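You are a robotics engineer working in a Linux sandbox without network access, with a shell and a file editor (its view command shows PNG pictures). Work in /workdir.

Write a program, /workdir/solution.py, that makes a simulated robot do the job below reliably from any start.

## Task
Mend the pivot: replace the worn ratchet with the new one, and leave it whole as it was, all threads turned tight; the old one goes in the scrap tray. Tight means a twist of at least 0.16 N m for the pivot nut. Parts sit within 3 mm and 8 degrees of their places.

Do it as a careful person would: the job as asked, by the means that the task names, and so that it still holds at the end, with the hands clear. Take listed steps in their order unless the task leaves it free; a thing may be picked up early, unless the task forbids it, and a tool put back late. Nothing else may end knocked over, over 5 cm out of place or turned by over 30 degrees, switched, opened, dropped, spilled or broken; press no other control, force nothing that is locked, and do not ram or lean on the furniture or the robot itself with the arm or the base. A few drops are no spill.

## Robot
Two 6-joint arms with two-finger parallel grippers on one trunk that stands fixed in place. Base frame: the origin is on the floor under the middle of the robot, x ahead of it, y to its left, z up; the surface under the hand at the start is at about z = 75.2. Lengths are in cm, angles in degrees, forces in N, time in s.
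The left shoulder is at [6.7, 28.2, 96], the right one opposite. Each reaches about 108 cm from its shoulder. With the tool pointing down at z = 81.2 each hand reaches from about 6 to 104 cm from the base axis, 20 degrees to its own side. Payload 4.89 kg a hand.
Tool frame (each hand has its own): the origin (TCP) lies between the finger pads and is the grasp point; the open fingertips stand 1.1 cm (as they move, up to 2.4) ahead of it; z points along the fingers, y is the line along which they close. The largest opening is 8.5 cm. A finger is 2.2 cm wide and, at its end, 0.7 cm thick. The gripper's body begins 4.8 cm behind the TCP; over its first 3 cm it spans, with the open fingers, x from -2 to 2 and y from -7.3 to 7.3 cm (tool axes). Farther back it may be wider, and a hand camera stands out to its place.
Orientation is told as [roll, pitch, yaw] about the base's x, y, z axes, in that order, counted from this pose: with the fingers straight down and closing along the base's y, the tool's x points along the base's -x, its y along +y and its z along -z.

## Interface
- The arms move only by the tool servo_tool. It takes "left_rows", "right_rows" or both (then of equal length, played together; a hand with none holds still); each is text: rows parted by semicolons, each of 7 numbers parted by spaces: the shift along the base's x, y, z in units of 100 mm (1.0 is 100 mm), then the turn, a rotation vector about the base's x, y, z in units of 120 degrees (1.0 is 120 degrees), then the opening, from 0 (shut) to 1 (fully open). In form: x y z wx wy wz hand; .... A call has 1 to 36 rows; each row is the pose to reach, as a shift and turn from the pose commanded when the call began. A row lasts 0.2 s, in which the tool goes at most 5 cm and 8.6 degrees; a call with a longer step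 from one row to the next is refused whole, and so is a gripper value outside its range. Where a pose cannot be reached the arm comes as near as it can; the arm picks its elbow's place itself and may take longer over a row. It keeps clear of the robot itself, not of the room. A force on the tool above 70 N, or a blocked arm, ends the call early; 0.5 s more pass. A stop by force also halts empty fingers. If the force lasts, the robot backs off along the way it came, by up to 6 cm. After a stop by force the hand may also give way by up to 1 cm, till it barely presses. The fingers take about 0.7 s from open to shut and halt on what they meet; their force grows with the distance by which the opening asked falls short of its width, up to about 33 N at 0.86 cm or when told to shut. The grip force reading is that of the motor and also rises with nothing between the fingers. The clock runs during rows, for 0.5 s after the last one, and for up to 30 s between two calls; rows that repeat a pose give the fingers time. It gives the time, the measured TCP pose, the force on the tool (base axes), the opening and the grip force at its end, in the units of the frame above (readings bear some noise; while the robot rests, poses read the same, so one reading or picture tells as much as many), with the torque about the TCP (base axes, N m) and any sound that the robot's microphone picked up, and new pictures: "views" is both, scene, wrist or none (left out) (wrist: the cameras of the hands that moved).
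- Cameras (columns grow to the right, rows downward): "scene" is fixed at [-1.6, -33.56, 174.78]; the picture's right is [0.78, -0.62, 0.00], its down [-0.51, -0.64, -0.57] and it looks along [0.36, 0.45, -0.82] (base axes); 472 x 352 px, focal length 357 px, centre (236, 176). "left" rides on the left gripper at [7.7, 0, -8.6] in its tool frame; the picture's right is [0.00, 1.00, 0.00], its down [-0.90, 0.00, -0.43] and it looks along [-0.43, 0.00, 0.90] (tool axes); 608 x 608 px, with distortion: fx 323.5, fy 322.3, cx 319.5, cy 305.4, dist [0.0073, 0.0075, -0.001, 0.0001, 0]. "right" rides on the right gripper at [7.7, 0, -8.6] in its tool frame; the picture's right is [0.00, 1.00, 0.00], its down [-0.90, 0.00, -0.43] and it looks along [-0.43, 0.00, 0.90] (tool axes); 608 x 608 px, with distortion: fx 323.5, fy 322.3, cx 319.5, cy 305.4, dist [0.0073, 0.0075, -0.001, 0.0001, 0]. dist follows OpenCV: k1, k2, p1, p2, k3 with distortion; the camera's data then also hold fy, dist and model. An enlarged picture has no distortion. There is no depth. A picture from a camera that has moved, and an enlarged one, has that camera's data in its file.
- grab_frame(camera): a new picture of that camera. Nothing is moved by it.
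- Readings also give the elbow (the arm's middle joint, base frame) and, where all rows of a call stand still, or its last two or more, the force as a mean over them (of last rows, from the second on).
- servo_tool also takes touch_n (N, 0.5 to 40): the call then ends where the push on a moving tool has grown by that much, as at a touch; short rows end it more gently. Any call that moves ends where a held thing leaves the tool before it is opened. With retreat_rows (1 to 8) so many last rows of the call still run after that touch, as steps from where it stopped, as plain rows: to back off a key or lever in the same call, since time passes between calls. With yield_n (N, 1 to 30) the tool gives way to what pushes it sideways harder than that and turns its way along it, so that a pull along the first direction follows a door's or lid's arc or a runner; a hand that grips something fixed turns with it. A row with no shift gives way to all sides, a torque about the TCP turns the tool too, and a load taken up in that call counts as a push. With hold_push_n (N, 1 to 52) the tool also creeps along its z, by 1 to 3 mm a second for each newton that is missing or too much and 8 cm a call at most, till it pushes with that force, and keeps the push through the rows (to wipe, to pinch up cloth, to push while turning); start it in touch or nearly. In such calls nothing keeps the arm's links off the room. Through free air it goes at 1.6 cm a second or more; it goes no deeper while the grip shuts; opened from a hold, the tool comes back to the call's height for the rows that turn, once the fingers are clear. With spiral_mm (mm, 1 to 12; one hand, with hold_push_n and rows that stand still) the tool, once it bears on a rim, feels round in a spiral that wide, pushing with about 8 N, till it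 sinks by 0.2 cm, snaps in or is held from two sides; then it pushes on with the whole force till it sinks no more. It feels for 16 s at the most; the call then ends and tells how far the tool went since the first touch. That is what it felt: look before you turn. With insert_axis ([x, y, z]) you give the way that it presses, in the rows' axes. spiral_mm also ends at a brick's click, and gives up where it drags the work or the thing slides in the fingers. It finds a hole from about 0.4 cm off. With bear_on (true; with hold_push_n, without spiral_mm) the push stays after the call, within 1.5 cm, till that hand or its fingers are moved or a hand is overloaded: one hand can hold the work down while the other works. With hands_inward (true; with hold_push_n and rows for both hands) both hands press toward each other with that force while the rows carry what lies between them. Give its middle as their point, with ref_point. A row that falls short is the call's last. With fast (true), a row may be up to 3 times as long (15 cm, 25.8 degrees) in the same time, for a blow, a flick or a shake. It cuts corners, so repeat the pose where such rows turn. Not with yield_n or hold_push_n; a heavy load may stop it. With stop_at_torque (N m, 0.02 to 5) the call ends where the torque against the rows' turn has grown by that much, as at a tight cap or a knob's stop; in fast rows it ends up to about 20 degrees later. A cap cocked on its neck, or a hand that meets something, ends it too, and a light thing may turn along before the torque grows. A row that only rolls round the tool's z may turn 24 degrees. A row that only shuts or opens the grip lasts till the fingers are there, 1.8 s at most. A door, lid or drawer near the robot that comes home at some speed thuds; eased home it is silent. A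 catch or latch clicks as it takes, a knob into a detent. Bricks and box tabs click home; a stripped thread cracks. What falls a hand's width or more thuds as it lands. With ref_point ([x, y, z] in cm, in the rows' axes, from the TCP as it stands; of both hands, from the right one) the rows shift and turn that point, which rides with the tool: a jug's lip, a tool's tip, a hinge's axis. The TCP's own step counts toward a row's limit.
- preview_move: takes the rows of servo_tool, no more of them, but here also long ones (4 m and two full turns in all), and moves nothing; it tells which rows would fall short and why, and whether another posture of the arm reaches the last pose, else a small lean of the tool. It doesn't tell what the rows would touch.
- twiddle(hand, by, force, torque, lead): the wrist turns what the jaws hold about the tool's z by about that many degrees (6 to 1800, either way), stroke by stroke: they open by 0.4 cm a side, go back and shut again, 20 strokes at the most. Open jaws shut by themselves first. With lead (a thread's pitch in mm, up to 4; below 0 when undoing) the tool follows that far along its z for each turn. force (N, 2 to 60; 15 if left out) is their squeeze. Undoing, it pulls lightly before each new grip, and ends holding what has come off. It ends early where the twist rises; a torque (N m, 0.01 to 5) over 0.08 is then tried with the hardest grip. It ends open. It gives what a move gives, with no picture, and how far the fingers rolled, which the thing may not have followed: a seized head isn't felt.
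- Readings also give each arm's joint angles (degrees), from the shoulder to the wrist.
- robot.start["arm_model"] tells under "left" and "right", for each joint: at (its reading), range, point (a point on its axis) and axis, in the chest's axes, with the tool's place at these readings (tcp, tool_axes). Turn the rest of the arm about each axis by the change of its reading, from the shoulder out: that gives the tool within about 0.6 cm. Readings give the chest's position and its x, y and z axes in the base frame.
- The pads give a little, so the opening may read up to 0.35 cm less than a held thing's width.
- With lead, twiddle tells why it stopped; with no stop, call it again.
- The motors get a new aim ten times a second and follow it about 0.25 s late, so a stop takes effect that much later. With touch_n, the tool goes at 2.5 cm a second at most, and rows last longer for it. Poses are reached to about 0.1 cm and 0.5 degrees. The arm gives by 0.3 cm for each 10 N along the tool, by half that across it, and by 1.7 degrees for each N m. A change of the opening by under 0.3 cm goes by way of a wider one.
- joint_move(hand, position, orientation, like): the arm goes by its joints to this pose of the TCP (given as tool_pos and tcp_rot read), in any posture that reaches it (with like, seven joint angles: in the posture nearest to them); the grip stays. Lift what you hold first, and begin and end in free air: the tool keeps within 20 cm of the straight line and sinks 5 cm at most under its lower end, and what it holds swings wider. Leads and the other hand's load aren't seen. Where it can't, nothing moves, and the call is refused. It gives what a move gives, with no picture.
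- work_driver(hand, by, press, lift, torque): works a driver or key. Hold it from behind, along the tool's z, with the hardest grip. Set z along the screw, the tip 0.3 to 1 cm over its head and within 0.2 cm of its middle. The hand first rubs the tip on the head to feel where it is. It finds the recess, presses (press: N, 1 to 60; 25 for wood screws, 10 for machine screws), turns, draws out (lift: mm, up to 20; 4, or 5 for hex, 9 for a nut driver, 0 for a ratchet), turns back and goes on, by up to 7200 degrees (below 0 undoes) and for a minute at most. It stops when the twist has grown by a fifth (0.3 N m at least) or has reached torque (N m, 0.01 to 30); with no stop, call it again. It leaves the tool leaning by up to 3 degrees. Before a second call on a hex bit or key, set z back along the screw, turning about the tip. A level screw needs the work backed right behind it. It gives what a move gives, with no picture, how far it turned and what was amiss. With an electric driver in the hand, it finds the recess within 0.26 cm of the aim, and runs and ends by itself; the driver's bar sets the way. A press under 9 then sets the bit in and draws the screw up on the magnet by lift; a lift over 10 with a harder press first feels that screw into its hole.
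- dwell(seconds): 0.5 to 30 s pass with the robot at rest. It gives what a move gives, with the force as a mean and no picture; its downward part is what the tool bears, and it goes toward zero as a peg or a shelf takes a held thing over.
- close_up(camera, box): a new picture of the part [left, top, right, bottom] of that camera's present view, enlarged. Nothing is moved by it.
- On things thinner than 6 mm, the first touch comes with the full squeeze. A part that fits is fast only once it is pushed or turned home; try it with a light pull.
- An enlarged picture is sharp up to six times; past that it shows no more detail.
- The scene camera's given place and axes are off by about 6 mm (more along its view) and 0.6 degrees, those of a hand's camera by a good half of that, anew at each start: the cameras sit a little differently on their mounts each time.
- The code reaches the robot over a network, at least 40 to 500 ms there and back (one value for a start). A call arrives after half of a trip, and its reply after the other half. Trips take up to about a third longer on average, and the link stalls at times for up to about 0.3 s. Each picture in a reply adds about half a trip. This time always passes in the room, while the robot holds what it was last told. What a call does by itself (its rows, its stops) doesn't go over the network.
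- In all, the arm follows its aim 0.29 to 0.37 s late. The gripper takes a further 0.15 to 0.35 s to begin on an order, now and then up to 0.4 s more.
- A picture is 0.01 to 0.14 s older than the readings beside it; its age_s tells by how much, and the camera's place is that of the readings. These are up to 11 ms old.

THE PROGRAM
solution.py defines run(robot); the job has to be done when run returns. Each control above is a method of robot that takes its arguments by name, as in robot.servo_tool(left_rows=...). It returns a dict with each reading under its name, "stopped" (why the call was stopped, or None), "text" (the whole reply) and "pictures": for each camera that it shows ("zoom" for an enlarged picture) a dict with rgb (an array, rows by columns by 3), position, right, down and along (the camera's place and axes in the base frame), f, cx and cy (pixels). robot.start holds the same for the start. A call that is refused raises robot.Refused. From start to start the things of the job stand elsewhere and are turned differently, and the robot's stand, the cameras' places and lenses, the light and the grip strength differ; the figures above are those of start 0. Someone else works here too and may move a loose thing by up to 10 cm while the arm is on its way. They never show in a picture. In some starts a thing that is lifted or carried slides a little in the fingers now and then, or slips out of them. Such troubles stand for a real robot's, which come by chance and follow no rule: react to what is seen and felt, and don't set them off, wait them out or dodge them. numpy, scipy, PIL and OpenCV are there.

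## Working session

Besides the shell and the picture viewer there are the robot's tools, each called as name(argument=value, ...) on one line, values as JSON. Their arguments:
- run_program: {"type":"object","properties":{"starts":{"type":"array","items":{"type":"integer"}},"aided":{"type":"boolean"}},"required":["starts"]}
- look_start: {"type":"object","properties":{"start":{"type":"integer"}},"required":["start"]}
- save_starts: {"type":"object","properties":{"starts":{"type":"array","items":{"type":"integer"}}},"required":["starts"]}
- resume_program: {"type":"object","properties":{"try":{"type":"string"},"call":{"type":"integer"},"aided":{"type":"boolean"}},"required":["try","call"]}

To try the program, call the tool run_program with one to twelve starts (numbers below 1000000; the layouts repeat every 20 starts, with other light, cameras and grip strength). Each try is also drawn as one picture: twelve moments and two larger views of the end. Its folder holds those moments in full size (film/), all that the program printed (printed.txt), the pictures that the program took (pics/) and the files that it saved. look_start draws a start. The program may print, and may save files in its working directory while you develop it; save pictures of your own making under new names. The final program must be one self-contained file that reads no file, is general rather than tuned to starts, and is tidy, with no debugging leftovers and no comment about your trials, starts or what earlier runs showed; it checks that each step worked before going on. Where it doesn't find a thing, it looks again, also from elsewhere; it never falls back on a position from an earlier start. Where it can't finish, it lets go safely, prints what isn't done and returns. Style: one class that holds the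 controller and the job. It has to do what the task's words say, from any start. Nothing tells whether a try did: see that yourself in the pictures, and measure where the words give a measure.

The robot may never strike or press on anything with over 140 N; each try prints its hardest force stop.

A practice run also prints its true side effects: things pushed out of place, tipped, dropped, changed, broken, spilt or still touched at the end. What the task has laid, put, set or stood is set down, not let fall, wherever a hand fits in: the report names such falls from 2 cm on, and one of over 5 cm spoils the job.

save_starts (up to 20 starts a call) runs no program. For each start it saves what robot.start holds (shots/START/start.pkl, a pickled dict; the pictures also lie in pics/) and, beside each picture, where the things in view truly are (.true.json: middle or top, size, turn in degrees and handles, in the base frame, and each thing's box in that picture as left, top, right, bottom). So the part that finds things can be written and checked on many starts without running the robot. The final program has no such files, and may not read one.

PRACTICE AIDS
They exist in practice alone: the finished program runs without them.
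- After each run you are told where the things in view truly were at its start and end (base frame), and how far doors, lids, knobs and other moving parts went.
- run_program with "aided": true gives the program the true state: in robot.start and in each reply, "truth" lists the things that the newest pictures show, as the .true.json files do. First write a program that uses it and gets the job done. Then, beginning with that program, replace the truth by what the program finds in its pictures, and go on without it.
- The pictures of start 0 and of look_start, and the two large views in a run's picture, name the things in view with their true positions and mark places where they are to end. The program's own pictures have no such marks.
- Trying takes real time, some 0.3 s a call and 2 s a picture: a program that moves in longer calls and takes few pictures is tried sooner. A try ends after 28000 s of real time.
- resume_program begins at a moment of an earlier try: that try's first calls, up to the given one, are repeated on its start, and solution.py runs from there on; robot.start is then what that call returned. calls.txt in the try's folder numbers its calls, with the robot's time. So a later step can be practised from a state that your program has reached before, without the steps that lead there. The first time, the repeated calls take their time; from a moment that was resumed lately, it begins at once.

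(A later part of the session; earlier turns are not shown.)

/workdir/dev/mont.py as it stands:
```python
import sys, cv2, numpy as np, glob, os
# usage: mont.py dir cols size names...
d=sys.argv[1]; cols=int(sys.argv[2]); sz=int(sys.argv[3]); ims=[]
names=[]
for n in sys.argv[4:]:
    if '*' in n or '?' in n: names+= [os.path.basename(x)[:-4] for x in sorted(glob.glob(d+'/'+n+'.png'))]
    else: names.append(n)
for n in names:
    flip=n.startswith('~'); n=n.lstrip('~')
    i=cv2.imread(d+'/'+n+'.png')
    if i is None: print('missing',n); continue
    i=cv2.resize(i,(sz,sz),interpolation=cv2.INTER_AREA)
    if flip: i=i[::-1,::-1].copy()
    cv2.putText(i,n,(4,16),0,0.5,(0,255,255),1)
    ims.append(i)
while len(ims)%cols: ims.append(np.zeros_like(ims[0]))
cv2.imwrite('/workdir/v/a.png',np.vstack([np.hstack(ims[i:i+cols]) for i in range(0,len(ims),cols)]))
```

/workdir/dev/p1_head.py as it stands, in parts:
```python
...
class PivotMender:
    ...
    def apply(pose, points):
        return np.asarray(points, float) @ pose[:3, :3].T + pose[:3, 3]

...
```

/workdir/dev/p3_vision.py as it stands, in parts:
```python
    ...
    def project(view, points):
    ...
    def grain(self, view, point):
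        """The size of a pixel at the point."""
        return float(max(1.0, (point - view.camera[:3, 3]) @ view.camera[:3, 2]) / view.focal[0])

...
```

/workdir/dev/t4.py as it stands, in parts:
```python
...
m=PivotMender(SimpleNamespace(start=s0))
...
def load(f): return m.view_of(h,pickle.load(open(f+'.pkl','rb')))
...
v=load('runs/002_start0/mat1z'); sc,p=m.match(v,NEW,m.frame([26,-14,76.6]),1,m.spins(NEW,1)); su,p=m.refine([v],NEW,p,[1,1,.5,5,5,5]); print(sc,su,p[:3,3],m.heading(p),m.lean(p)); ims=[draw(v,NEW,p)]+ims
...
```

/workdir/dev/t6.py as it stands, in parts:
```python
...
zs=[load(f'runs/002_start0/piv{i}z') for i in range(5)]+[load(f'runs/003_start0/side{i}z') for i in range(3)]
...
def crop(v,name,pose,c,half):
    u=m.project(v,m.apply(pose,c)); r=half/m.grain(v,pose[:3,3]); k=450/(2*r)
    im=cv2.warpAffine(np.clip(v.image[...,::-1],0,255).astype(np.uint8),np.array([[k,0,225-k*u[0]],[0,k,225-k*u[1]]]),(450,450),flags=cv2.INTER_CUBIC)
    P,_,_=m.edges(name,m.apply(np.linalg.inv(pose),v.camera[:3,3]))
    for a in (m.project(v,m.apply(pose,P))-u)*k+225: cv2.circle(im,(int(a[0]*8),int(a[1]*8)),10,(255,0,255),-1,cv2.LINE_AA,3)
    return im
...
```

```bash
cd /workdir; cat dev/e6.py; cat dev/t6.py; ls runs/007_start0 | head -80; ls runs/004_start0 runs/003_start0 runs/002_start0; head -60 runs/007_start0/printed.txt | cut -c1-260
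```

```text
def run(robot):
    b = B(robot); h='right'
    b.open[h] = 0.0
    P = np.array([42.89, 4.51, 106.85])
    R = ori(0,0,90); Rb = ori(0,0,0)
    def look(name, Q, half=90, names=()):
        o = robot.grab_frame(camera=h); tell(o, *names)
        b.zoom_at(h, name, o['pictures'][h], Q, half)
    def hand(name, w, names=()):
        look(name, b.pos(h) + b.R(h) @ np.array([0,0,tip(w)-0.4]), 100, names)
    def park(name, w, spot, tn):
        b.go(h, [P[0], P[1], 112], R, step=0.5); b.show(h, 'lifted')
        hand(name+'_h0', w, [tn])
        b.go(h, [25, P[1], 112], Rb)
        b.go(h, [25, spot[1], 95], Rb)
        b.go(h, [*spot, 80], Rb)
        hand(name+'_h1', w, [tn])
        b.go(h, [*spot, 77.5], step=0.1, touch_n=3); b.show(h, 'down')
        b.go(h, op=w+1.0, hold=3)
        b.go(h, [*spot, 82], step=1)
        look(name+'_b', [*spot, 76.4], 90, [tn])
        b.go(h, [25, spot[1], 95], Rb)
        b.go(h, [25, P[1], 112], Rb)
        b.go(h, [P[0], P[1], 112], R, op=6.5)
        look(name+'_gone', P - [0,0,2], 90)
    def take(w, ztip):
        b.go(h, op=w+1.2, hold=3)
        b.go(h, [P[0], P[1]-0.03, ztip + tip(w)], R, step=1); b.show(h, 'at')
        b.go(h, op=0, hold=4); b.show(h, 'grip')
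    park('nut', 2.6, (25.2, -2.5), 'pivot nut')
    take(5.2, 104.7)
    park('cover', 5.2, (25.2, 9.5), 'pivot cover')
    take(3.2, 104.45)
    park('carrier', 3.2, (25.2, 3), 'visor carrier')
    take(3.0, 103.85)
    park('damper', 3.0, (31.3, -13), 'damper ring')
    take(4.0, 103.15)
    b.go(h, [P[0], P[1], 112], R, step=0.5); b.show(h, 'lifted')
    hand('worn_h0', 4.0, ['worn ratchet'])
    b.go(h, [27.1, 19.8, 112], Rb)
    b.go(h, [27.1, 19.8, 81], Rb)
    b.go(h, [27.1, 19.8, 77.5], step=0.1, touch_n=3); b.show(h, 'down')
    b.go(h, op=5.0, hold=3)
    b.go(h, [27.1, 19.8, 95], Rb)
    b.snap(h, 'tray')
    b.go(h, [25, 15, 112], Rb)
    b.go(h, [P[0], P[1], 111], R, op=6.5)
    look('bare', P - [0,0,2], 90)
    b.go(h, [P[0], P[1], 111], Rb, op=6.5)
    look('bare2', P - [0,0,2], 90)
    b.go(h, [25, 0, 112], Rb)
    b.snap(h, 'board')
src=open('dev/t4.py').read()
exec(src[:src.index("views=[load")])
m.mount[h]=m.nudged(m.mount[h],np.array([0.218,-0.325,-0.836,-0.326,0.151,0.166]))
zs=[load(f'runs/002_start0/piv{i}z') for i in range(5)]+[load(f'runs/003_start0/side{i}z') for i in range(3)]
su,p=m.refine(zs,COVER,m.frame([42.875,4.40,105.03]),[1,1,1,3,3,.01]); print('cover',su,p[:3,3],np.degrees(p[:2,2]))
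su,pn=m.refine(zs,NUT,m.frame([42.875,4.41,105.73]),[1,1,1,3,3,.01]); print('nut',su,pn[:3,3],np.degrees(pn[:2,2]))
nut=m.frame([42.875,4.416,106.82],p[:3,:3])@m.frame((0,0,-1.1)); m.pivot=nut@m.frame((0,0,-2.7),yaw=90)
def crop(v,name,pose,c,half):
    u=m.project(v,m.apply(pose,c)); r=half/m.grain(v,pose[:3,3]); k=450/(2*r)
    im=cv2.warpAffine(np.clip(v.image[...,::-1],0,255).astype(np.uint8),np.array([[k,0,225-k*u[0]],[0,k,225-k*u[1]]]),(450,450),flags=cv2.INTER_CUBIC)
    P,_,_=m.edges(name,m.apply(np.linalg.inv(pose),v.camera[:3,3]))
    for a in (m.project(v,m.apply(pose,P))-u)*k+225: cv2.circle(im,(int(a[0]*8),int(a[1]*8)),10,(255,0,255),-1,cv2.LINE_AA,3)
    return im
ims=[crop(zs[i],NUT,nut,[0,0,.6],1.7) for i in (0,5)]
v=load('runs/007_start0/nut_b'); sc,p=m.match(v,NUT,m.frame([25,-2.6,75.8]),1); su,p=m.refine([v],NUT,p,[1,1,.001,.01,.01,.01]); ims.append(crop(v,NUT,p,[0,0,.6],1.7))
v=load('runs/002_start0/mat1z'); sc,p=m.match(v,NEW,m.frame([26,-14,76.6]),1,m.spins(NEW,1)); su,p=m.refine([v],NEW,p,[1,1,.5,5,5,5]); print(sc,su,p[:3,3],m.heading(p),m.lean(p)); ims.append(crop(v,NEW,p,[1,1,.6],1.3))
m.stack=[WORN,RING]
v=load('runs/007_start0/carrier_gone'); ims+=[crop(v,POSTS,m.pivot,[0,0,2.6],1.),crop(v,POSTS,m.pivot,[3.3,0,1.3],1.)]
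ims.append(crop(zs[5],POSTS,m.pivot,[3.3,0,1.3],1.5))
v=load('runs/007_start0/damper_h0'); ims+=[crop(v,POSTS,m.pivot,[0,0,2.3],1.3)]
cv2.imwrite('v/a.png',np.vstack([np.hstack(ims[r*4:r*4+4]) for r in range(2)]))
calls.txt
carrier_b.pkl
carrier_b.png
carrier_gone.pkl
carrier_gone.png
carrier_h0.pkl
carrier_h0.png
carrier_h1.pkl
carrier_h1.png
cover_b.pkl
cover_b.png
cover_gone.pkl
cover_gone.png
cover_h0.pkl
cover_h0.png
cover_h1.pkl
cover_h1.png
damper_b.pkl
damper_b.png
damper_gone.pkl
damper_gone.png
damper_h0.pkl
damper_h0.png
damper_h1.pkl
damper_h1.png
film
film.png
nut_b.pkl
nut_b.png
nut_gone.pkl
nut_gone.png
nut_h0.pkl
nut_h0.png
nut_h1.pkl
nut_h1.png
pics
printed.txt
solution.py
worn_h0.pkl
worn_h0.png
runs/002_start0:
calls.txt
film
film.png
mat0.pkl
mat0.png
mat1.pkl
mat1.png
mat1z.pkl
mat1z.png
pics
piv0.pkl
piv0.png
piv0z.pkl
piv0z.png
piv1.pkl
piv1.png
piv1z.pkl
piv1z.png
piv2.pkl
piv2.png
piv2z.pkl
piv2z.png
piv3.pkl
piv3.png
piv3z.pkl
piv3z.png
piv4.pkl
piv4.png
piv4z.pkl
piv4z.png
printed.txt
sheet0.pkl
sheet0.png
sheet1.pkl
sheet1.png
sheet1z.pkl
sheet1z.png
solution.py

runs/003_start0:
calls.txt
film
film.png
mat0.pkl
mat0.png
mat1.pkl
mat1.png
mat1z.pkl
mat1z.png
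mat2z.pkl
mat2z.png
pics
printed.txt
sheet1.pkl
sheet1.png
sheet1a.pkl
sheet1a.png
sheet1b.pkl
sheet1b.png
side0.pkl
side0.png
side0z.pkl
side0z.png
side1.pkl
side1.png
side1z.pkl
side1z.png
side2.pkl
side2.png
side2z.pkl
side2z.png
solution.py

runs/004_start0:
cal0.pkl
cal0.png
cal0z.pkl
cal0z.png
cal1.pkl
cal1.png
cal1z.pkl
cal1z.png
cal2.pkl
cal2.png
cal2z.pkl
cal2z.png
cal3.pkl
cal3.png
cal3z.pkl
cal3z.png
cal4.pkl
cal4.png
cal4z.pkl
cal4z.png
cal5.pkl
cal5.png
cal5z.pkl
cal5z.png
cal6.pkl
cal6.png
cal6z.pkl
cal6z.png
cal7.pkl
cal7.png
cal7z.pkl
cal7z.png
cal8.pkl
cal8.png
cal8z.pkl
cal8z.png
cal9.pkl
cal9.png
cal9z.pkl
cal9z.png
calls.txt
film
film.png
fing0.pkl
fing0.png
fing2.pkl
fing2.png
fing3.pkl
fing3.png
fing4.pkl
fing4.png
fing5.pkl
fing5.png
fing6.pkl
fing6.png
fing7.pkl
fing7.png
fing8.pkl
fing8.png
mat.pkl
mat.png
pics
printed.txt
solution.py
top.pkl
top.png
lifted t=239.1 [42.82, 4.5, 111.96] [0.0, -0.1, 90.0] F [0.3, -0.1, -0.5] T [-0.01, 0.01, 0.01] o 2.56 g 33.0 stop None
   truth pivot nut [42.8, 4.5, 110.0] [2.6, 2.6, 1.1] -81.0 2 [109.4, 110.6]
   truth pivot nut [25.0, -2.5, 78.1] [2.6, 2.6, 1.1] -171.0 2 [77.4, 78.7]
down t=251.9 [25.15, -2.57, 78.4] [0.1, -0.1, -0.3] F [0.1, -0.1, 0.1] T [-0.01, 0.01, 0.0] o 2.56 g 32.5 stop stopped in row 22 (right hand): the force on the tool changed by as much as was asked; the commanded pose now lies on the row's line, as far along as
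   truth pivot nut [25.1, -2.6, 76.3] [2.6, 2.6, 1.1] -171.0 0 [75.8, 76.9]
at t=268.3 [42.81, 4.51, 106.86] [0.0, -0.1, 90.2] F [-0.4, 0.1, 0.5] T [0.0, 0.0, 0.02] o 6.44 g 0.2 stop None
grip t=270.5 [42.83, 4.52, 106.91] [0.0, -0.1, 90.0] F [0.0, -1.0, -0.9] T [0.0, 0.0, 0.0] o 5.21 g 32.1 stop None
lifted t=273.5 [42.9, 4.47, 111.91] [0.2, 0.2, 90.0] F [0.9, 0.4, 1.0] T [-0.01, 0.0, 0.02] o 5.21 g 32.5 stop None
   truth pivot cover [42.9, 4.4, 110.4] [5.2, 5.2, 0.7] -90.0 2 [110.0, 110.9]
   truth pivot cover [25.1, 9.5, 78.6] [5.2, 5.2, 0.7] 179.0 2 [78.2, 79.1]
down t=283.6 [25.37, 9.76, 80.25] [0.8, -0.8, -0.2] F [-0.1, -1.0, 0.1] T [-0.01, 0.02, 0.02] o 5.21 g 32.8 stop stopped in row 10 (right hand): the arm was blocked (forearm on something outside); the commanded pose is now the measured one
   truth pivot cover [25.3, 10.7, 76.1] [5.2, 5.2, 0.7] 179.0 0 [75.8, 76.5]
at t=298.8 [43.02, 4.51, 106.66] [0.1, -0.2, 89.8] F [-0.9, 0.2, -0.5] T [-0.03, 0.0, -0.01] o 4.33 g 0.0 stop None
grip t=301.0 [42.99, 4.52, 106.64] [0.2, -0.2, 90.0] F [-1.4, -0.6, -0.1] T [-0.02, 0.06, -0.03] o 3.21 g 32.8 stop None
lifted t=303.9 [42.88, 4.44, 111.99] [0.0, 0.2, 90.0] F [-0.3, -0.9, 0.1] T [0.0, 0.02, 0.01] o 3.21 g 32.5 stop None
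   truth visor carrier [42.9, 5.6, 110.0] [5.7, 3.2, 0.7] -90.0 1 [109.6, 110.5]
   truth visor carrier [26.4, 2.9, 78.1] [5.7, 3.2, 0.7] -180.0 1 [77.7, 78.5]
down t=316.8 [25.22, 3.14, 78.15] [0.1, -0.2, -0.2] F [0.2, 0.4, 0.1] T [0.0, 0.01, -0.01] o 3.21 g 32.5 stop stopped in row 22 (right hand): the force on the tool changed by as much as was asked; the commanded pose now lies on the row's line, as far along as 
   truth visor carrier [26.4, 3.1, 76.1] [5.7, 3.2, 0.7] -180.0 0 [75.8, 76.5]
at t=332.0 [42.88, 4.55, 106.05] [0.0, 0.0, 90.0] F [0.1, -0.1, -0.5] T [0.0, 0.01, -0.01] o 4.19 g 0.1 stop None
grip t=334.2 [42.87, 4.55, 106.19] [0.0, 0.1, 89.9] F [0.1, -0.3, 3.8] T [-0.02, 0.05, -0.01] o 2.59 g 32.9 stop None
lifted t=337.3 [42.96, 4.58, 111.89] [0.0, 0.0, 90.0] F [-0.5, -0.6, -0.4] T [0.0, -0.01, 0.02] o 2.59 g 32.4 stop None
   truth damper ring [43.0, 4.4, 109.8] [2.6, 2.6, 0.6] -90.0 1 [109.4, 110.1]
   truth damper ring [29.0, -13.0, 82.9] [2.6, 2.6, 0.6] -180.0 1 [82.5, 83.2]
down t=488.9 [30.46, -13.08, 80.91] [-0.3, 0.1, 0.6] F [-0.4, -0.8, -0.8] T [0.0, -0.02, 0.02] o 2.59 g 32.5 stop stopped in row 2 (right hand): the force on the tool changed by as much as was asked; the commanded pose now lies on the row's line, as far along 
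   truth damper ring [30.3, -13.2, 76.1] [2.6, 2.6, 0.6] -180.0 0 [75.8, 76.4]
at t=504.6 [42.94, 4.59, 105.36] [-0.1, 0.2, 89.9] F [-0.6, 0.1, -0.4] T [0.02, 0.01, 0.02] o 5.16 g 0.1 stop None
grip t=506.9 [43.01, 4.57, 105.48] [-0.3, 0.2, 90.0] F [2.6, -1.4, 1.7] T [0.02, -0.01, 0.07] o 3.95 g 33.1 stop None
lifted t=510.4 [42.76, 4.39, 111.95] [0.1, -0.1, 90.0] F [0.6, 0.2, 0.4] T [0.01, 0.02, 0.03] o 3.95 g 32.4 stop None
   truth worn ratchet [42.8, 3.1, 109.9] [4.0, 4.0, 0.7] -98.0 6 [109.2, 110.5]
Traceback (most recent call last):
  File "solution.py", line 96, in run
    b.go(h, [27.1, 19.8, 77.5], step=0.1, touch_n=3); b.show(h, 'down')
    ~~~~^^^^^^^^^^^^^^^^^^^^^^^^^^^^^^^^^^^^^^^^^^^^
  File "solution.py", line 28, in go
    return s.go(h, p, R, None, step, astep, hold, **k)
           ~~~~^^^^^^^^^^^^^^^^^^^^^^^^^^^^^^^^^^^^^^^
  File "solution.py", line 28, in go
    return s.go(h, p, R, None, step, astep, hold, **k)
           ~~~~^^^^^^^^^^^^^^^^^^^^^^^^^^^^^^^^^^^^^^^
  File "solution.py", line 28, in go
    return s.go(h, p, R, None, step, astep, hold, **k)
           ~~~~^^^^^^^^^^^^^^^^^^^^^^^^^^^^^^^^^^^^^^^
  File "solution.py", line 27, in go
    s.go(h, p0 + d/2, Rot.from_rotvec(np.radians(w/2)).as_matrix() @ Rs, None, step, astep, 0, **k)
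    ~~~~^^^^^^^^^^^^^^^^^^^^^^^^^^^^^^^^^^^^^^^^^^^^^^^^^^^^^^^^^^^^^^^^^^^^^^^^^^^^^^^^^^^^^^^^^^^
  File "solution.py", line 31, in go
    return s.call('servo_tool', **{h+'_rows': rows}, **k)
           ~~~~~~^^^^^^^^^^^^^^^^^^^^^^^^^^^^^^^^^^^^^^^^
  File "solution.py", line 13, in call
    o = getattr(s.r, name)(**k)
```

```bash
cd /workdir; cat dev/t4.py; cat dev/t5.py; cat dev/e3.py; python3 -c "
import pickle
s=pickle.load(open('shots/0/start.pkl','rb'))
print(s.keys()); print(s['arm_model']); print({k:(v if k!='rgb' else v.shape) for k,v in s['pictures']['right'].items()})
"; cat shots/0/pics/*scene*.true.json | head -c 6000
```

```text
import sys, pickle, time
exec(open('dev/p1_head.py').read()+open('dev/p3_vision.py').read())
s0=pickle.load(open('shots/0/start.pkl','rb'))
m=PivotMender(SimpleNamespace(start=s0))
np.set_printoptions(precision=3,suppress=True,linewidth=150)
h='right'
def load(f): return m.view_of(h,pickle.load(open(f+'.pkl','rb')))
def draw(view,name,pose,txt=''):
    im=np.clip(view.image[...,::-1],0,255).astype(np.uint8).copy()
    p,_,_=m.edges(name,m.apply(np.linalg.inv(pose),view.camera[:3,3]))
    for u in m.project(view,m.apply(pose,p)): cv2.circle(im,(int(u[0]*8),int(u[1]*8)),10,(255,0,255),-1,cv2.LINE_AA,3)
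    cv2.putText(im,txt,(5,25),0,.8,(0,255,255),2); return im
views=[load(f'runs/004_start0/cal{i}z') for i in range(10)]
nut=m.frame([42.9,4.47,105.75])
obs=[]
for v in views:
    sc,p=m.match(v,NUT,nut,1.0); su,p=m.refine([v],NUT,p,[1,1,1,2,2,.01])
    obs.append(m.project(v,m.apply(p,[0,0,1.1]))); print(round(sc,2),round(su,2),m.apply(p,[0,0,1.1]))
m0=m.mount[h]
def res(q):
    out=[]
    for v,u in zip(views,obs):
        v.camera=v.tool@m.nudged(m0,q[3:]); out+=list((m.project(v,q[:3])-u)*m.grain(v,q[:3])/0.01)
    return np.r_[out,q[3:]/[.4,.4,.4,.5,.5,.5]]
f=least_squares(res,[42.9,4.47,106.85,0,0,0,0,0,0]); print(f.x, f.fun); res(f.x)
m.mount[h]=m.nudged(m0,f.x[3:])
su,p=m.refine(views,NUT,m.frame(f.x[:3]-[0,0,1.1]),[1,1,1,3,3,.01]); print(su,p)
m.pivot=p@m.frame((0,0,-2.7),yaw=90); print(m.pivot)
for P,y,o in [((25.2,9.5,80.25),0,5.2),((25,2,76.9),0,8.5),((25.2,3.1,78.15),0,3.2),((29,-13,85),0,2.6),((26,-14,84),0,8.5),((26,-14,79),90,5),((41.5,-15.5,78),90,3.6),((31.5,-14,78),90,3.6),((27,19.8,81),0,4)]:
    print(P,y,[m.room(hh,np.array(P,float),m.tool_frame(P,y)[:3,:3],o) for hh in SIDE])
ims=[]
for nm,name,z,P in [('nut',NUT,2.56,(25.1,-2.6)),('cover',COVER,1.85,(25.3,10.7)),('carrier',CARRIER,2.35,(25.2,3.1)),('damper',RING,2.4,(30.3,-13.2)),('worn',WORN,2.4,None)]:
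    for k in ('_h0','_h1','_b'):
        try: v=load('runs/007_start0/'+nm+k)
        except FileNotFoundError: continue
        t=time.time()
        g=v.tool@m.frame((0,0,z),POINTING_DOWN) if k!='_b' else m.frame([*P,75.8])
        sc,p=m.match(v,name,g,1.5,m.spins(name,True)); su,p=m.refine([v],name,p,[1,1,.5,5,5,5 if name==CARRIER else .01])
        r=np.linalg.inv(v.tool)@p if k!='_b' else p
        print(nm+k,round(sc,2),round(su,2),r[:3,3],np.degrees(r[:2,2]),round(m.heading(r),1),m.has_colour(v,name,p),round(time.time()-t,2))
        ims.append(draw(v,name,p,nm+k))
for nm,st in [('nut_gone',4),('cover_gone',3),('carrier_gone',2)]:
    v=load('runs/007_start0/'+nm); m.stack=[WORN,RING,CARRIER,COVER][:st]
    sc,p=m.match(v,POSTS,m.pivot,0.6); su,p=m.refine([v],POSTS,p,[1,1,.001,.01,.01,3 if st<3 else .01])
    print(nm,round(sc,2),round(su,2),(np.linalg.inv(m.pivot)@p)[:3,3],m.heading(p)); ims.append(draw(v,POSTS,p,nm))
v=load('runs/002_start0/mat1z'); sc,p=m.match(v,NEW,m.frame([26,-14,76.6]),1,m.spins(NEW,1)); su,p=m.refine([v],NEW,p,[1,1,.5,5,5,5]); print(sc,su,p[:3,3],m.heading(p),m.lean(p)); ims=[draw(v,NEW,p)]+ims
ims=[ims[i] for i in (0,1,2,4,6,7,9,10,13,14,15,16)]
cv2.imwrite('v/a.png',np.vstack([np.hstack([cv2.resize(i,(450,450),interpolation=cv2.INTER_AREA) for i in ims[r*4:r*4+4]]) for r in range(3)]))
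src=open('dev/t4.py').read()
exec(src[:src.index('su,p=m.refine(views,NUT')])
extra=[(load('runs/007_start0/damper_b'),RING,[30.3,-13.2,75.8]),(load('runs/007_start0/carrier_b'),CARRIER,[25.2,3.1,75.8]),(load('runs/007_start0/cover_b'),COVER,[25.3,10.7,75.8])]
zs=[load(f'runs/002_start0/piv{i}z') for i in range(5)]
for v in zs:
    sc,p=m.match(v,NUT,nut,1.0); su,p=m.refine([v],NUT,p,[1,1,1,2,2,.01]); views.append(v); obs.append(m.project(v,m.apply(p,[0,0,1.1])))
for i in range(3):
    v=load(f'runs/003_start0/side{i}z'); sc,p=m.match(v,NUT,nut,1.0); su,p=m.refine([v],NUT,p,[1,1,1,2,2,.01]); views.append(v); obs.append(m.project(v,m.apply(p,[0,0,1.1])))
f0=[v.focal.copy() for v in views]
for fs in (1e-5,0.05):
  def res(q):
    out=[]
    for v,u,f_ in zip(views,obs,f0):
        v.camera=v.tool@m.nudged(m0,q[3:9]); v.focal=f_*(1+q[9]); out+=list((m.project(v,q[:3])-u)*m.grain(v,q[:3])/0.01)
    return np.r_[out,q[3:]/[.4,.4,.4,.5,.5,.5,fs]]
  f=least_squares(res,[42.9,4.47,106.85,0,0,0,0,0,0,0],x_scale='jac'); print(f.x,f.cost,np.sqrt(np.diag(np.linalg.inv(f.jac.T@f.jac)))); res(f.x)
  for v,name,P in extra:
    v=SimpleNamespace(**vars(v)); v.camera=v.tool@m.nudged(m0,f.x[3:9]); v.focal=v.focal*(1+f.x[9])
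    sc,p=m.match(v,name,m.frame(P),1.5,m.spins(name,True)); su,p=m.refine([v],name,p,[1,1,.5,5,5,5 if name==CARRIER else .01]); print('  ',name,su,p[:3,3],np.degrees(p[:2,2]))
def run(robot):
    b = B(robot)
    P = np.array([42.9, 4.47, 106.85])
    b.go('left', [40, 45, 122])
    i = 0
    for yaw, pit, roll, h in [(0,0,0,4),(0,0,0,9),(45,0,0,4),(90,0,0,4),(90,-20,0,5),(90,20,0,5),(45,0,20,6),(0,0,-20,6),(-45,0,0,4),(-90,0,0,4)]:
        R = Rot.from_euler('z', yaw, degrees=True).as_matrix() @ ori(roll, pit, 0)
        T = P - R @ np.array([0, 0, h])
        b.go('right', T, R); b.show('right', 'a')
        if i < 3:
            b.call('dwell', seconds=1.0); b.show('right', 'dw')
            for k in range(3):
                b.go('right', T, R); b.show('right', 'c')
        p = b.snap('right', 'cal%d' % i)
        b.zoom_at('right', 'cal%dz' % i, p, P, 50)
        i += 1
    b.go('right', P + [0, 0, 10], ori(0, 0, 0))
    b.go('right', [25, 2, 117]); b.show('right')
    p = b.snap('right', 'top')
    b.go('right', [25, -2, 100]); b.show('right')
    b.go('right', [25, 2, 85]); b.show('right')
    p = b.snap('right', 'mat')
    for op in [8.5, 7, 6, 5, 4, 3, 2, 0]:
        b.go('right', [25, 2, 79.0], ori(0,0,0), op=op, hold=4); b.show('right', 'up')
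        b.snap('right', 'fing%d' % op)
        o = b.go('right', [25, 2, 76.3], step=0.1, touch_n=3); b.show('right', 'touch')
        o = b.call('dwell', seconds=0.6); b.show('right', 'dw')
    print(o['text'])
    b.go('right', [25, 2, 117])
dict_keys(['stopped', 'text', 'clock', 'left_tool_pos', 'left_tcp_rot', 'left_ft_force', 'left_wrist_torque', 'left_opening', 'left_grip_force', 'left_joint angles', 'left_elbow', 'right_tool_pos', 'right_tcp_rot', 'right_ft_force', 'right_wrist_torque', 'right_opening', 'right_grip_force', 'right_joint angles', 'right_elbow', 'chest position', 'chest axes', 'pictures', 'arm_model'])
{'left': {'at': [-2.95, -11.02, 0.0, 89.39, 78.38, 89.97, -2.93], 'range': [[-170.0, 170.0], [-95.0, 112.0], [0.0, 0.0], [2.0, 164.0], [-66.0, 273.0], [-170.0, 170.0], [-175.0, 175.0]], 'point': [[6.0, 42.0, 0.0], [6.71, 28.22, 0.0], [6.71, 28.22, 0.0], [-2.08, 40.88, 41.72], [36.26, 42.86, 49.62], [36.92, 30.18, 49.62], [46.91, 30.69, 39.63]], 'axis': [[0.0, 0.0, -1.0], [-0.0515, 0.9987, 0.0], [0.0, 0.0, 0.0], [-0.0515, 0.9987, 0.0], [0.0515, -0.9987, 0.0], [0.9987, 0.0515, 0.0003], [-0.0003, 0.0005, 1.0]], 'slides': [False, False, False, False, False, False, False], 'tcp': [46.91, 30.68, 25.42], 'tool_axes': [[-1.0, -0.0003, -0.0003], [-0.0003, 1.0, -0.0005], [0.0003, -0.0005, -1.0]]}, 'right': {'at': [24.68, -9.66, 0.0, 79.63, 69.97, 90.0, 24.68], 'range': [[-170.0, 170.0], [-95.0, 112.0], [0.0, 0.0], [2.0, 164.0], [-66.0, 273.0], [-170.0, 170.0], [-175.0, 175.0]], 'point': [[6.0, -42.0, 0.0], [0.24, -29.46, 0.0], [0.24, -29.46, 0.0], [-0.77, -44.34, 41.9], [32.69, -28.96, 55.32], [27.39, -17.42, 55.32], [36.47, -13.25, 45.32]], 'axis': [[0.0, 0.0, 1.0], [-0.4176, 0.9087, 0.0], [0.0, 0.0, 0.0], [-0.4176, 0.9087, 0.0], [0.4176, -0.9087, 0.0], [-0.9087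, -0.4176, 0.0], [0.0, 0.0, -1.0]], 'slides': [False, False, False, False, False, False, False], 'tcp': [36.47, -13.25, 31.12], 'tool_axes': [[-1.0, 0.0, 0.0], [0.0, 1.0, 0.0], [0.0, 0.0, -1.0]]}}
{'position': array([ 28.76, -13.34, 135.73]), 'right': array([-4.0e-04,  1.0e+00,  1.2e-03]), 'down': array([ 9.033e-01, -1.000e-04,  4.291e-01]), 'along': array([ 0.4291,  0.0013, -0.9033]), 'f': 323.5, 'cx': 319.5, 'cy': 305.4, 'fy': 322.3, 'dist': array([ 0.0073,  0.0075, -0.001 ,  0.0001,  0.    ]), 'model': 'radial', 'age_s': 0.047, 'rgb': (608, 608, 3)}
{"time_s": 0.0, "things": [{"name": "new ratchet", "centre": [26.0, -14.0, 76.9], "size": [4.0, 4.0, 0.7], "yaw": -90.0, "tilt": 0, "foot_top_z": [76.6, 77.3], "box": [264, 272, 279, 287]}, {"name": "visor carrier", "centre": [42.9, 5.6, 104.7], "size": [5.7, 3.2, 0.7], "yaw": -90.0, "tilt": 1, "foot_top_z": [104.3, 105.1]}, {"name": "pivot cover", "centre": [42.9, 4.4, 105.4], "size": [5.2, 5.2, 0.7], "yaw": -90.0, "tilt": 1, "foot_top_z": [105.0, 105.8], "box": [271, 134, 292, 151]}, {"name": "pawl", "centre": [42.9, 1.4, 103.6], "size": [1.4, 2.3, 0.9], "yaw": -90.0, "tilt": 1, "foot_top_z": [103.1, 104.1], "box": [284, 150, 294, 159]}, {"name": "pivot nut", "centre": [42.9, 4.5, 106.3], "size": [2.6, 2.6, 1.1], "yaw": -90.0, "tilt": 1, "foot_top_z": [105.7, 106.9], "box": [276, 135, 287, 145]}, {"name": "worn ratchet", "centre": [42.9, 4.4, 103.4], "size": [4.0, 4.0, 0.7], "yaw": -90.0, "tilt": 1, "foot_top_z": [103.0, 103.8], "box": [273, 148, 288, 154]}, {"name": "scrap tray", "top": [27.1, 19.8, 76.2], "size": [10.4, 8.4], "yaw": -90.0}, {"name": "green helmet", "centre": [43.2, 4.2, 91.9], "size": [28.3, 25.9, 29.6], "yaw": -90.0, "tilt": 1, "foot_top_z": [76.6, 107.1], "box": [227, 131, 326, 235]}]}
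```

View /workdir/start0/pics/000_scene.png

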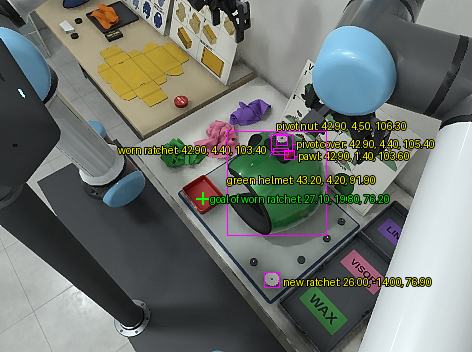

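```bash
cd /workdir; python3 dev/mont.py runs 3 600 004_start0/top 004_start0/mat 002_start0/mat0 002_start0/mat1 003_start0/mat1 003_start0/side0 ; python3 - <<'E'
import json,glob
for s in range(20):
    T={}
    for f in glob.glob(f'shots/{s}/pics/*.true.json'):
        for t in json.load(open(f))['things']: T[t['name']]=t
    print(s,[(n[:8],T[n].get('centre',T[n].get('top')),T[n]['yaw']) for n in ('pivot nut','new ratchet','scrap tray','pawl') if n in T])
E
```

```text
0 [('pivot nu', [42.9, 4.5, 106.3], -90.0), ('new ratc', [26.0, -14.0, 76.9], -90.0), ('scrap tr', [27.1, 19.8, 76.2], -90.0), ('pawl', [42.9, 1.4, 103.6], -90.0)]
1 [('pivot nu', [47.9, -0.5, 106.3], -90.0), ('new ratc', [31.0, -19.0, 76.9], -90.0), ('scrap tr', [32.1, 14.8, 76.2], -90.0), ('pawl', [47.9, -3.6, 103.6], -90.0)]
2 [('pivot nu', [47.9, -10.5, 106.3], -90.0), ('new ratc', [31.0, -29.0, 76.9], -90.0), ('scrap tr', [32.1, 4.8, 76.2], -90.0), ('pawl', [47.9, -13.6, 103.6], -90.0)]
3 [('pivot nu', [42.9, -0.5, 106.3], -90.0), ('new ratc', [26.0, -19.0, 76.9], -90.0), ('scrap tr', [27.1, 14.8, 76.2], -90.0), ('pawl', [42.9, -3.6, 103.6], -90.0)]
4 [('pivot nu', [47.9, 4.5, 106.3], -90.0), ('new ratc', [31.0, -14.0, 76.9], -90.0), ('scrap tr', [32.1, 19.8, 76.2], -90.0), ('pawl', [47.9, 1.4, 103.6], -90.0)]
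5 [('pivot nu', [47.9, -0.5, 106.3], -90.0), ('new ratc', [31.0, -19.0, 76.9], -90.0), ('scrap tr', [32.1, 14.8, 76.2], -90.0), ('pawl', [47.9, -3.6, 103.6], -90.0)]
6 [('pivot nu', [47.9, -10.5, 106.3], -90.0), ('new ratc', [31.0, -29.0, 76.9], -90.0), ('scrap tr', [32.1, 4.8, 76.2], -90.0), ('pawl', [47.9, -13.6, 103.6], -90.0)]
7 [('pivot nu', [42.9, -0.5, 106.3], -90.0), ('new ratc', [26.0, -19.0, 76.9], -90.0), ('scrap tr', [27.1, 14.8, 76.2], -90.0), ('pawl', [42.9, -3.6, 103.6], -90.0)]
8 [('pivot nu', [47.9, 4.5, 106.3], -90.0), ('new ratc', [31.0, -14.0, 76.9], -90.0), ('scrap tr', [32.1, 19.8, 76.2], -90.0), ('pawl', [47.9, 1.4, 103.6], -90.0)]
9 [('pivot nu', [47.9, -0.5, 106.3], -90.0), ('new ratc', [31.0, -19.0, 76.9], -90.0), ('scrap tr', [32.1, 14.8, 76.2], -90.0), ('pawl', [47.9, -3.6, 103.6], -90.0)]
10 [('pivot nu', [47.9, 4.5, 106.3], -90.0), ('new ratc', [31.0, -14.0, 76.9], -90.0), ('scrap tr', [32.1, 19.8, 76.2], -90.0), ('pawl', [47.9, 1.4, 103.6], -90.0)]
11 [('pivot nu', [47.9, -0.5, 106.3], -90.0), ('new ratc', [31.0, -19.0, 76.9], -90.0), ('scrap tr', [32.1, 14.8, 76.2], -90.0), ('pawl', [47.9, -3.6, 103.6], -90.0)]
12 [('pivot nu', [47.9, -0.5, 106.3], -90.0), ('new ratc', [31.0, -19.0, 76.9], -90.0), ('scrap tr', [32.1, 14.8, 76.2], -90.0), ('pawl', [47.9, -3.6, 103.6], -90.0)]
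13 [('pivot nu', [47.9, -0.5, 106.3], -90.0), ('new ratc', [31.0, -19.0, 76.9], -90.0), ('scrap tr', [32.1, 14.8, 77.2], -90.0), ('pawl', [47.9, -3.6, 103.6], -90.0)]
14 [('pivot nu', [47.9, -0.5, 106.3], -90.0), ('new ratc', [31.0, -19.0, 76.9], -90.0), ('scrap tr', [32.1, 14.8, 77.2], -90.0), ('pawl', [47.9, -3.6, 103.6], -90.0)]
15 [('pivot nu', [47.9, -0.5, 106.3], -90.0), ('new ratc', [31.0, -19.0, 76.9], -90.0), ('scrap tr', [32.1, 14.8, 76.2], -90.0), ('pawl', [47.9, -3.6, 103.6], -90.0)]
16 [('pivot nu', [47.9, -0.5, 106.3], -90.0), ('new ratc', [31.0, -19.0, 76.9], -90.0), ('scrap tr', [32.1, 14.8, 76.2], -90.0), ('pawl', [47.9, -3.6, 103.6], -90.0)]
17 [('pivot nu', [47.9, -0.5, 106.3], -90.0), ('new ratc', [31.0, -19.0, 76.9], -90.0), ('scrap tr', [32.1, 14.8, 76.2], -90.0), ('pawl', [47.9, -3.6, 103.6], -90.0)]
18 [('pivot nu', [47.9, -0.5, 106.3], -90.0), ('new ratc', [31.0, -19.0, 76.9], -90.0), ('scrap tr', [32.1, 14.8, 76.2], -90.0), ('pawl', [47.9, -3.6, 103.6], -90.0)]
19 [('pivot nu', [47.9, -0.5, 106.3], -90.0), ('new ratc', [31.0, -19.0, 76.9], -90.0), ('scrap tr', [32.1, 14.8, 76.2], -90.0), ('pawl', [47.9, -3.6, 103.6], -90.0)]
```

View /workdir/v/a.png

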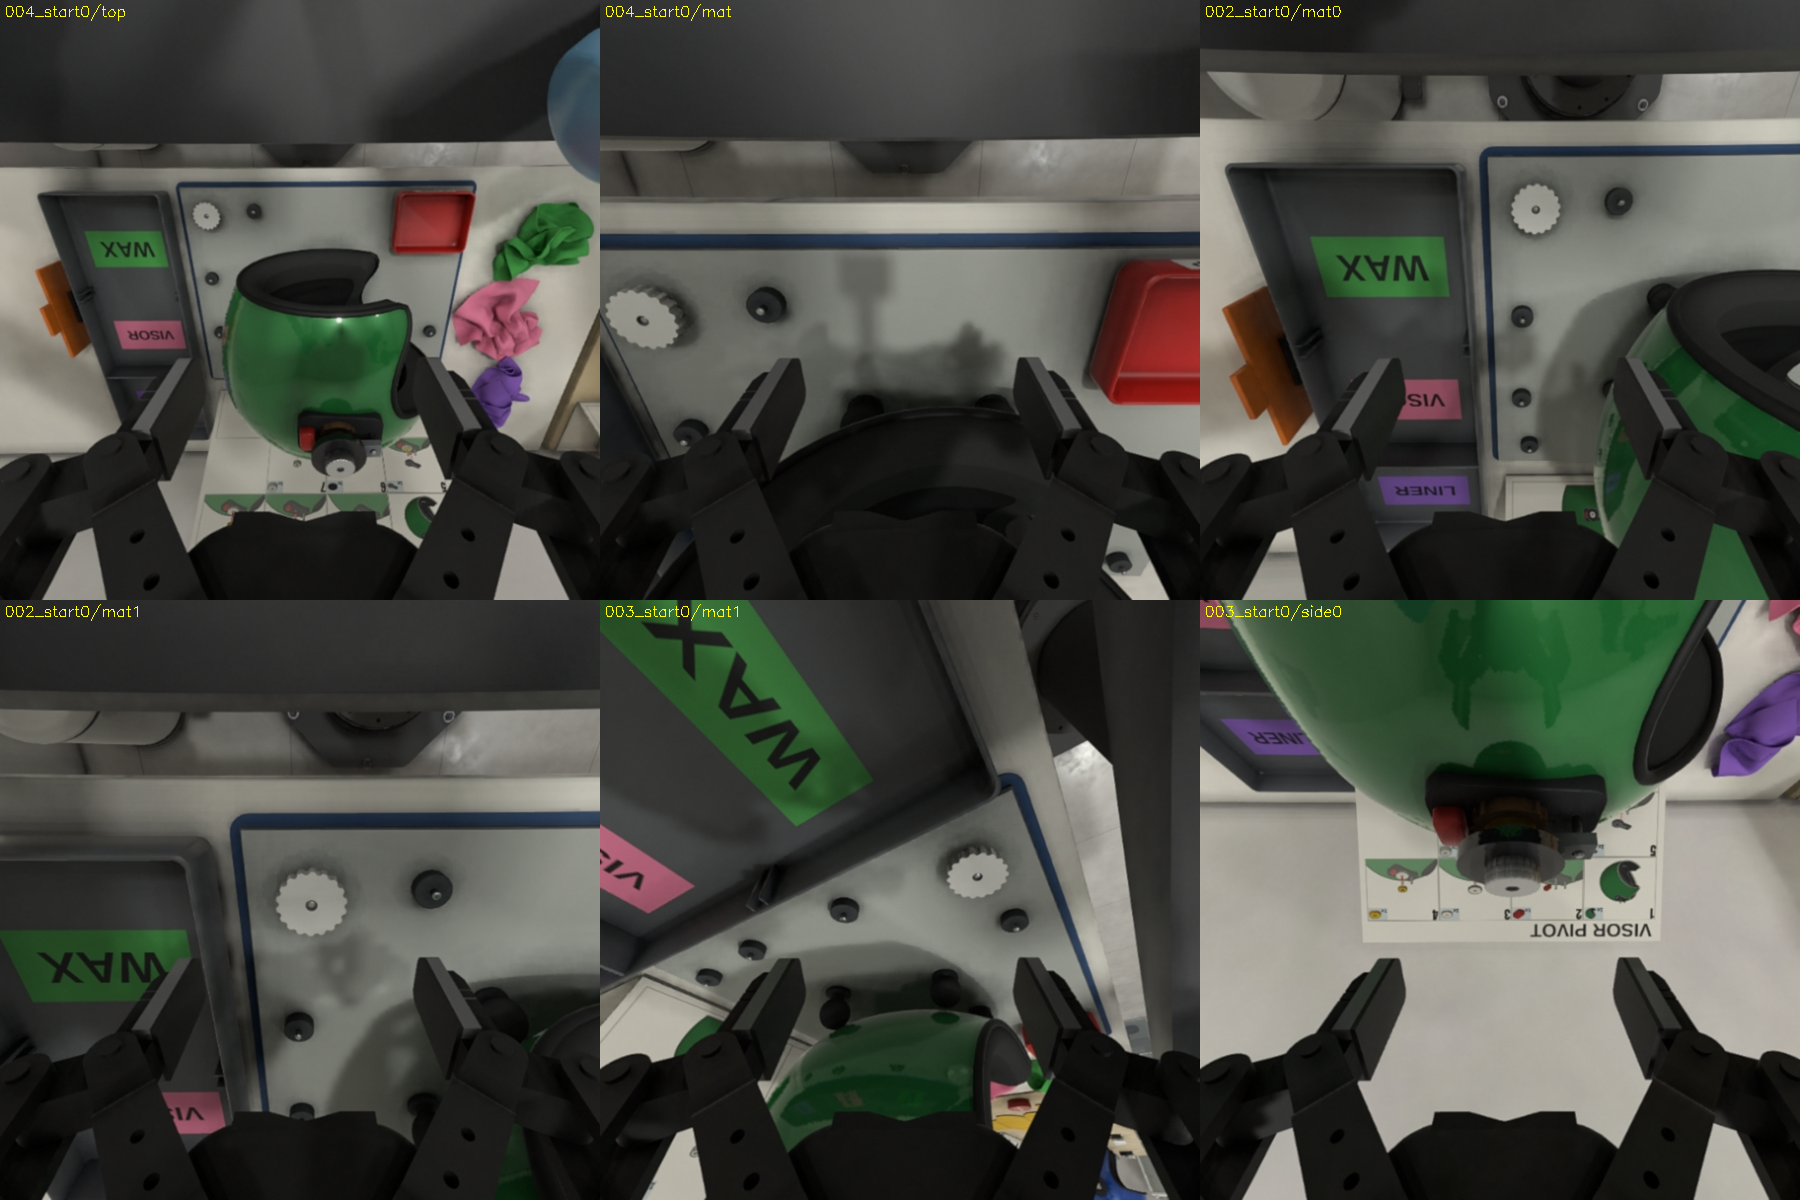

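```bash
cd /workdir; for r in runs/00*; do echo $r $(stat -c '%y' $r/solution.py | cut -c12-19) $(stat -c '%y' $r/film.png | cut -c12-19) $(tail -1 $r/calls.txt | cut -c1-80); done; ls -la --time-style=full-iso runs/004_start0/pics | head -8; cat > dev/t7.py <<'E'
src=open('dev/t6.py').read()
exec(src[:src.index("ims=[crop(zs[i]")])
def crop2(v,c,half):
    c=m.apply(m.pivot,c)
    u=m.project(v,c); r=half/m.grain(v,c); k=450/(2*r)
    im=cv2.warpAffine(np.clip(v.image[...,::-1]*1.4,0,255).astype(np.uint8),np.array([[k,0,225-k*u[0]],[0,k,225-k*u[1]]]),(450,450),flags=cv2.INTER_CUBIC)
    im2=im.copy()
    for x,rs in ((0,[(0.3,3.38),(0.2,3.62)]),(3.3,[(0.25,2.1),(0.15,2.28)])):
      for r_,z in rs:
        for a in (m.project(v,m.apply(m.pivot,m.arc(r_,z,24,x)))-u)*k+225: cv2.circle(im2,(int(a[0]*8),int(a[1]*8)),10,(255,0,255),-1,cv2.LINE_AA,3)
    return np.vstack([im,im2])
ims=[crop2(load('runs/007_start0/nut_gone'),[0,0,3.3],.9),crop2(load('runs/007_start0/carrier_gone'),[0,0,3.3],.9),crop2(load('runs/007_start0/carrier_gone'),[3.3,0,2],.9),crop2(zs[5],[3.3,0,2],.9)]
cv2.imwrite('v/a.png',np.hstack(ims))
E
python3 dev/t7.py
```

```text
runs/002_start0 15:53:32 00:00:00 30 34.9 s servo_tool
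runs/003_start0 15:55:13 00:00:00 32 39.6 s servo_tool
runs/004_start0 15:57:43 00:00:00 82 106.0 s servo_tool
runs/005_start0 16:02:38 00:00:00 18 165.4 s close_up
runs/006_start0 16:09:09 00:00:00 25 237.9 s close_up
runs/007_start0 16:20:03 00:00:00 2177 6088.9 s servo_tool
total 13504
drwxr-xr-x 2 agent agent   4096 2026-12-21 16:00:17.917294671 +0000 .
drwxr-xr-x 4 agent agent   4096 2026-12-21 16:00:45.668131367 +0000 ..
-rw-r--r-- 1 agent agent    268 1970-01-01 00:00:00.000000000 +0000 000_left.json
-rw-r--r-- 1 agent agent 458970 1970-01-01 00:00:00.000000000 +0000 000_left.png
-rw-r--r-- 1 agent agent    272 1970-01-01 00:00:00.000000000 +0000 000_right.json
-rw-r--r-- 1 agent agent 429613 1970-01-01 00:00:00.000000000 +0000 000_right.png
-rw-r--r-- 1 agent agent    195 1970-01-01 00:00:00.000000000 +0000 000_scene.json
cover 0.6230572599286157 [ 42.864   4.337 105.032] [0.418 0.745]
nut 0.6827579231373769 [ 42.857   4.393 105.722] [0.819 1.22 ]
```

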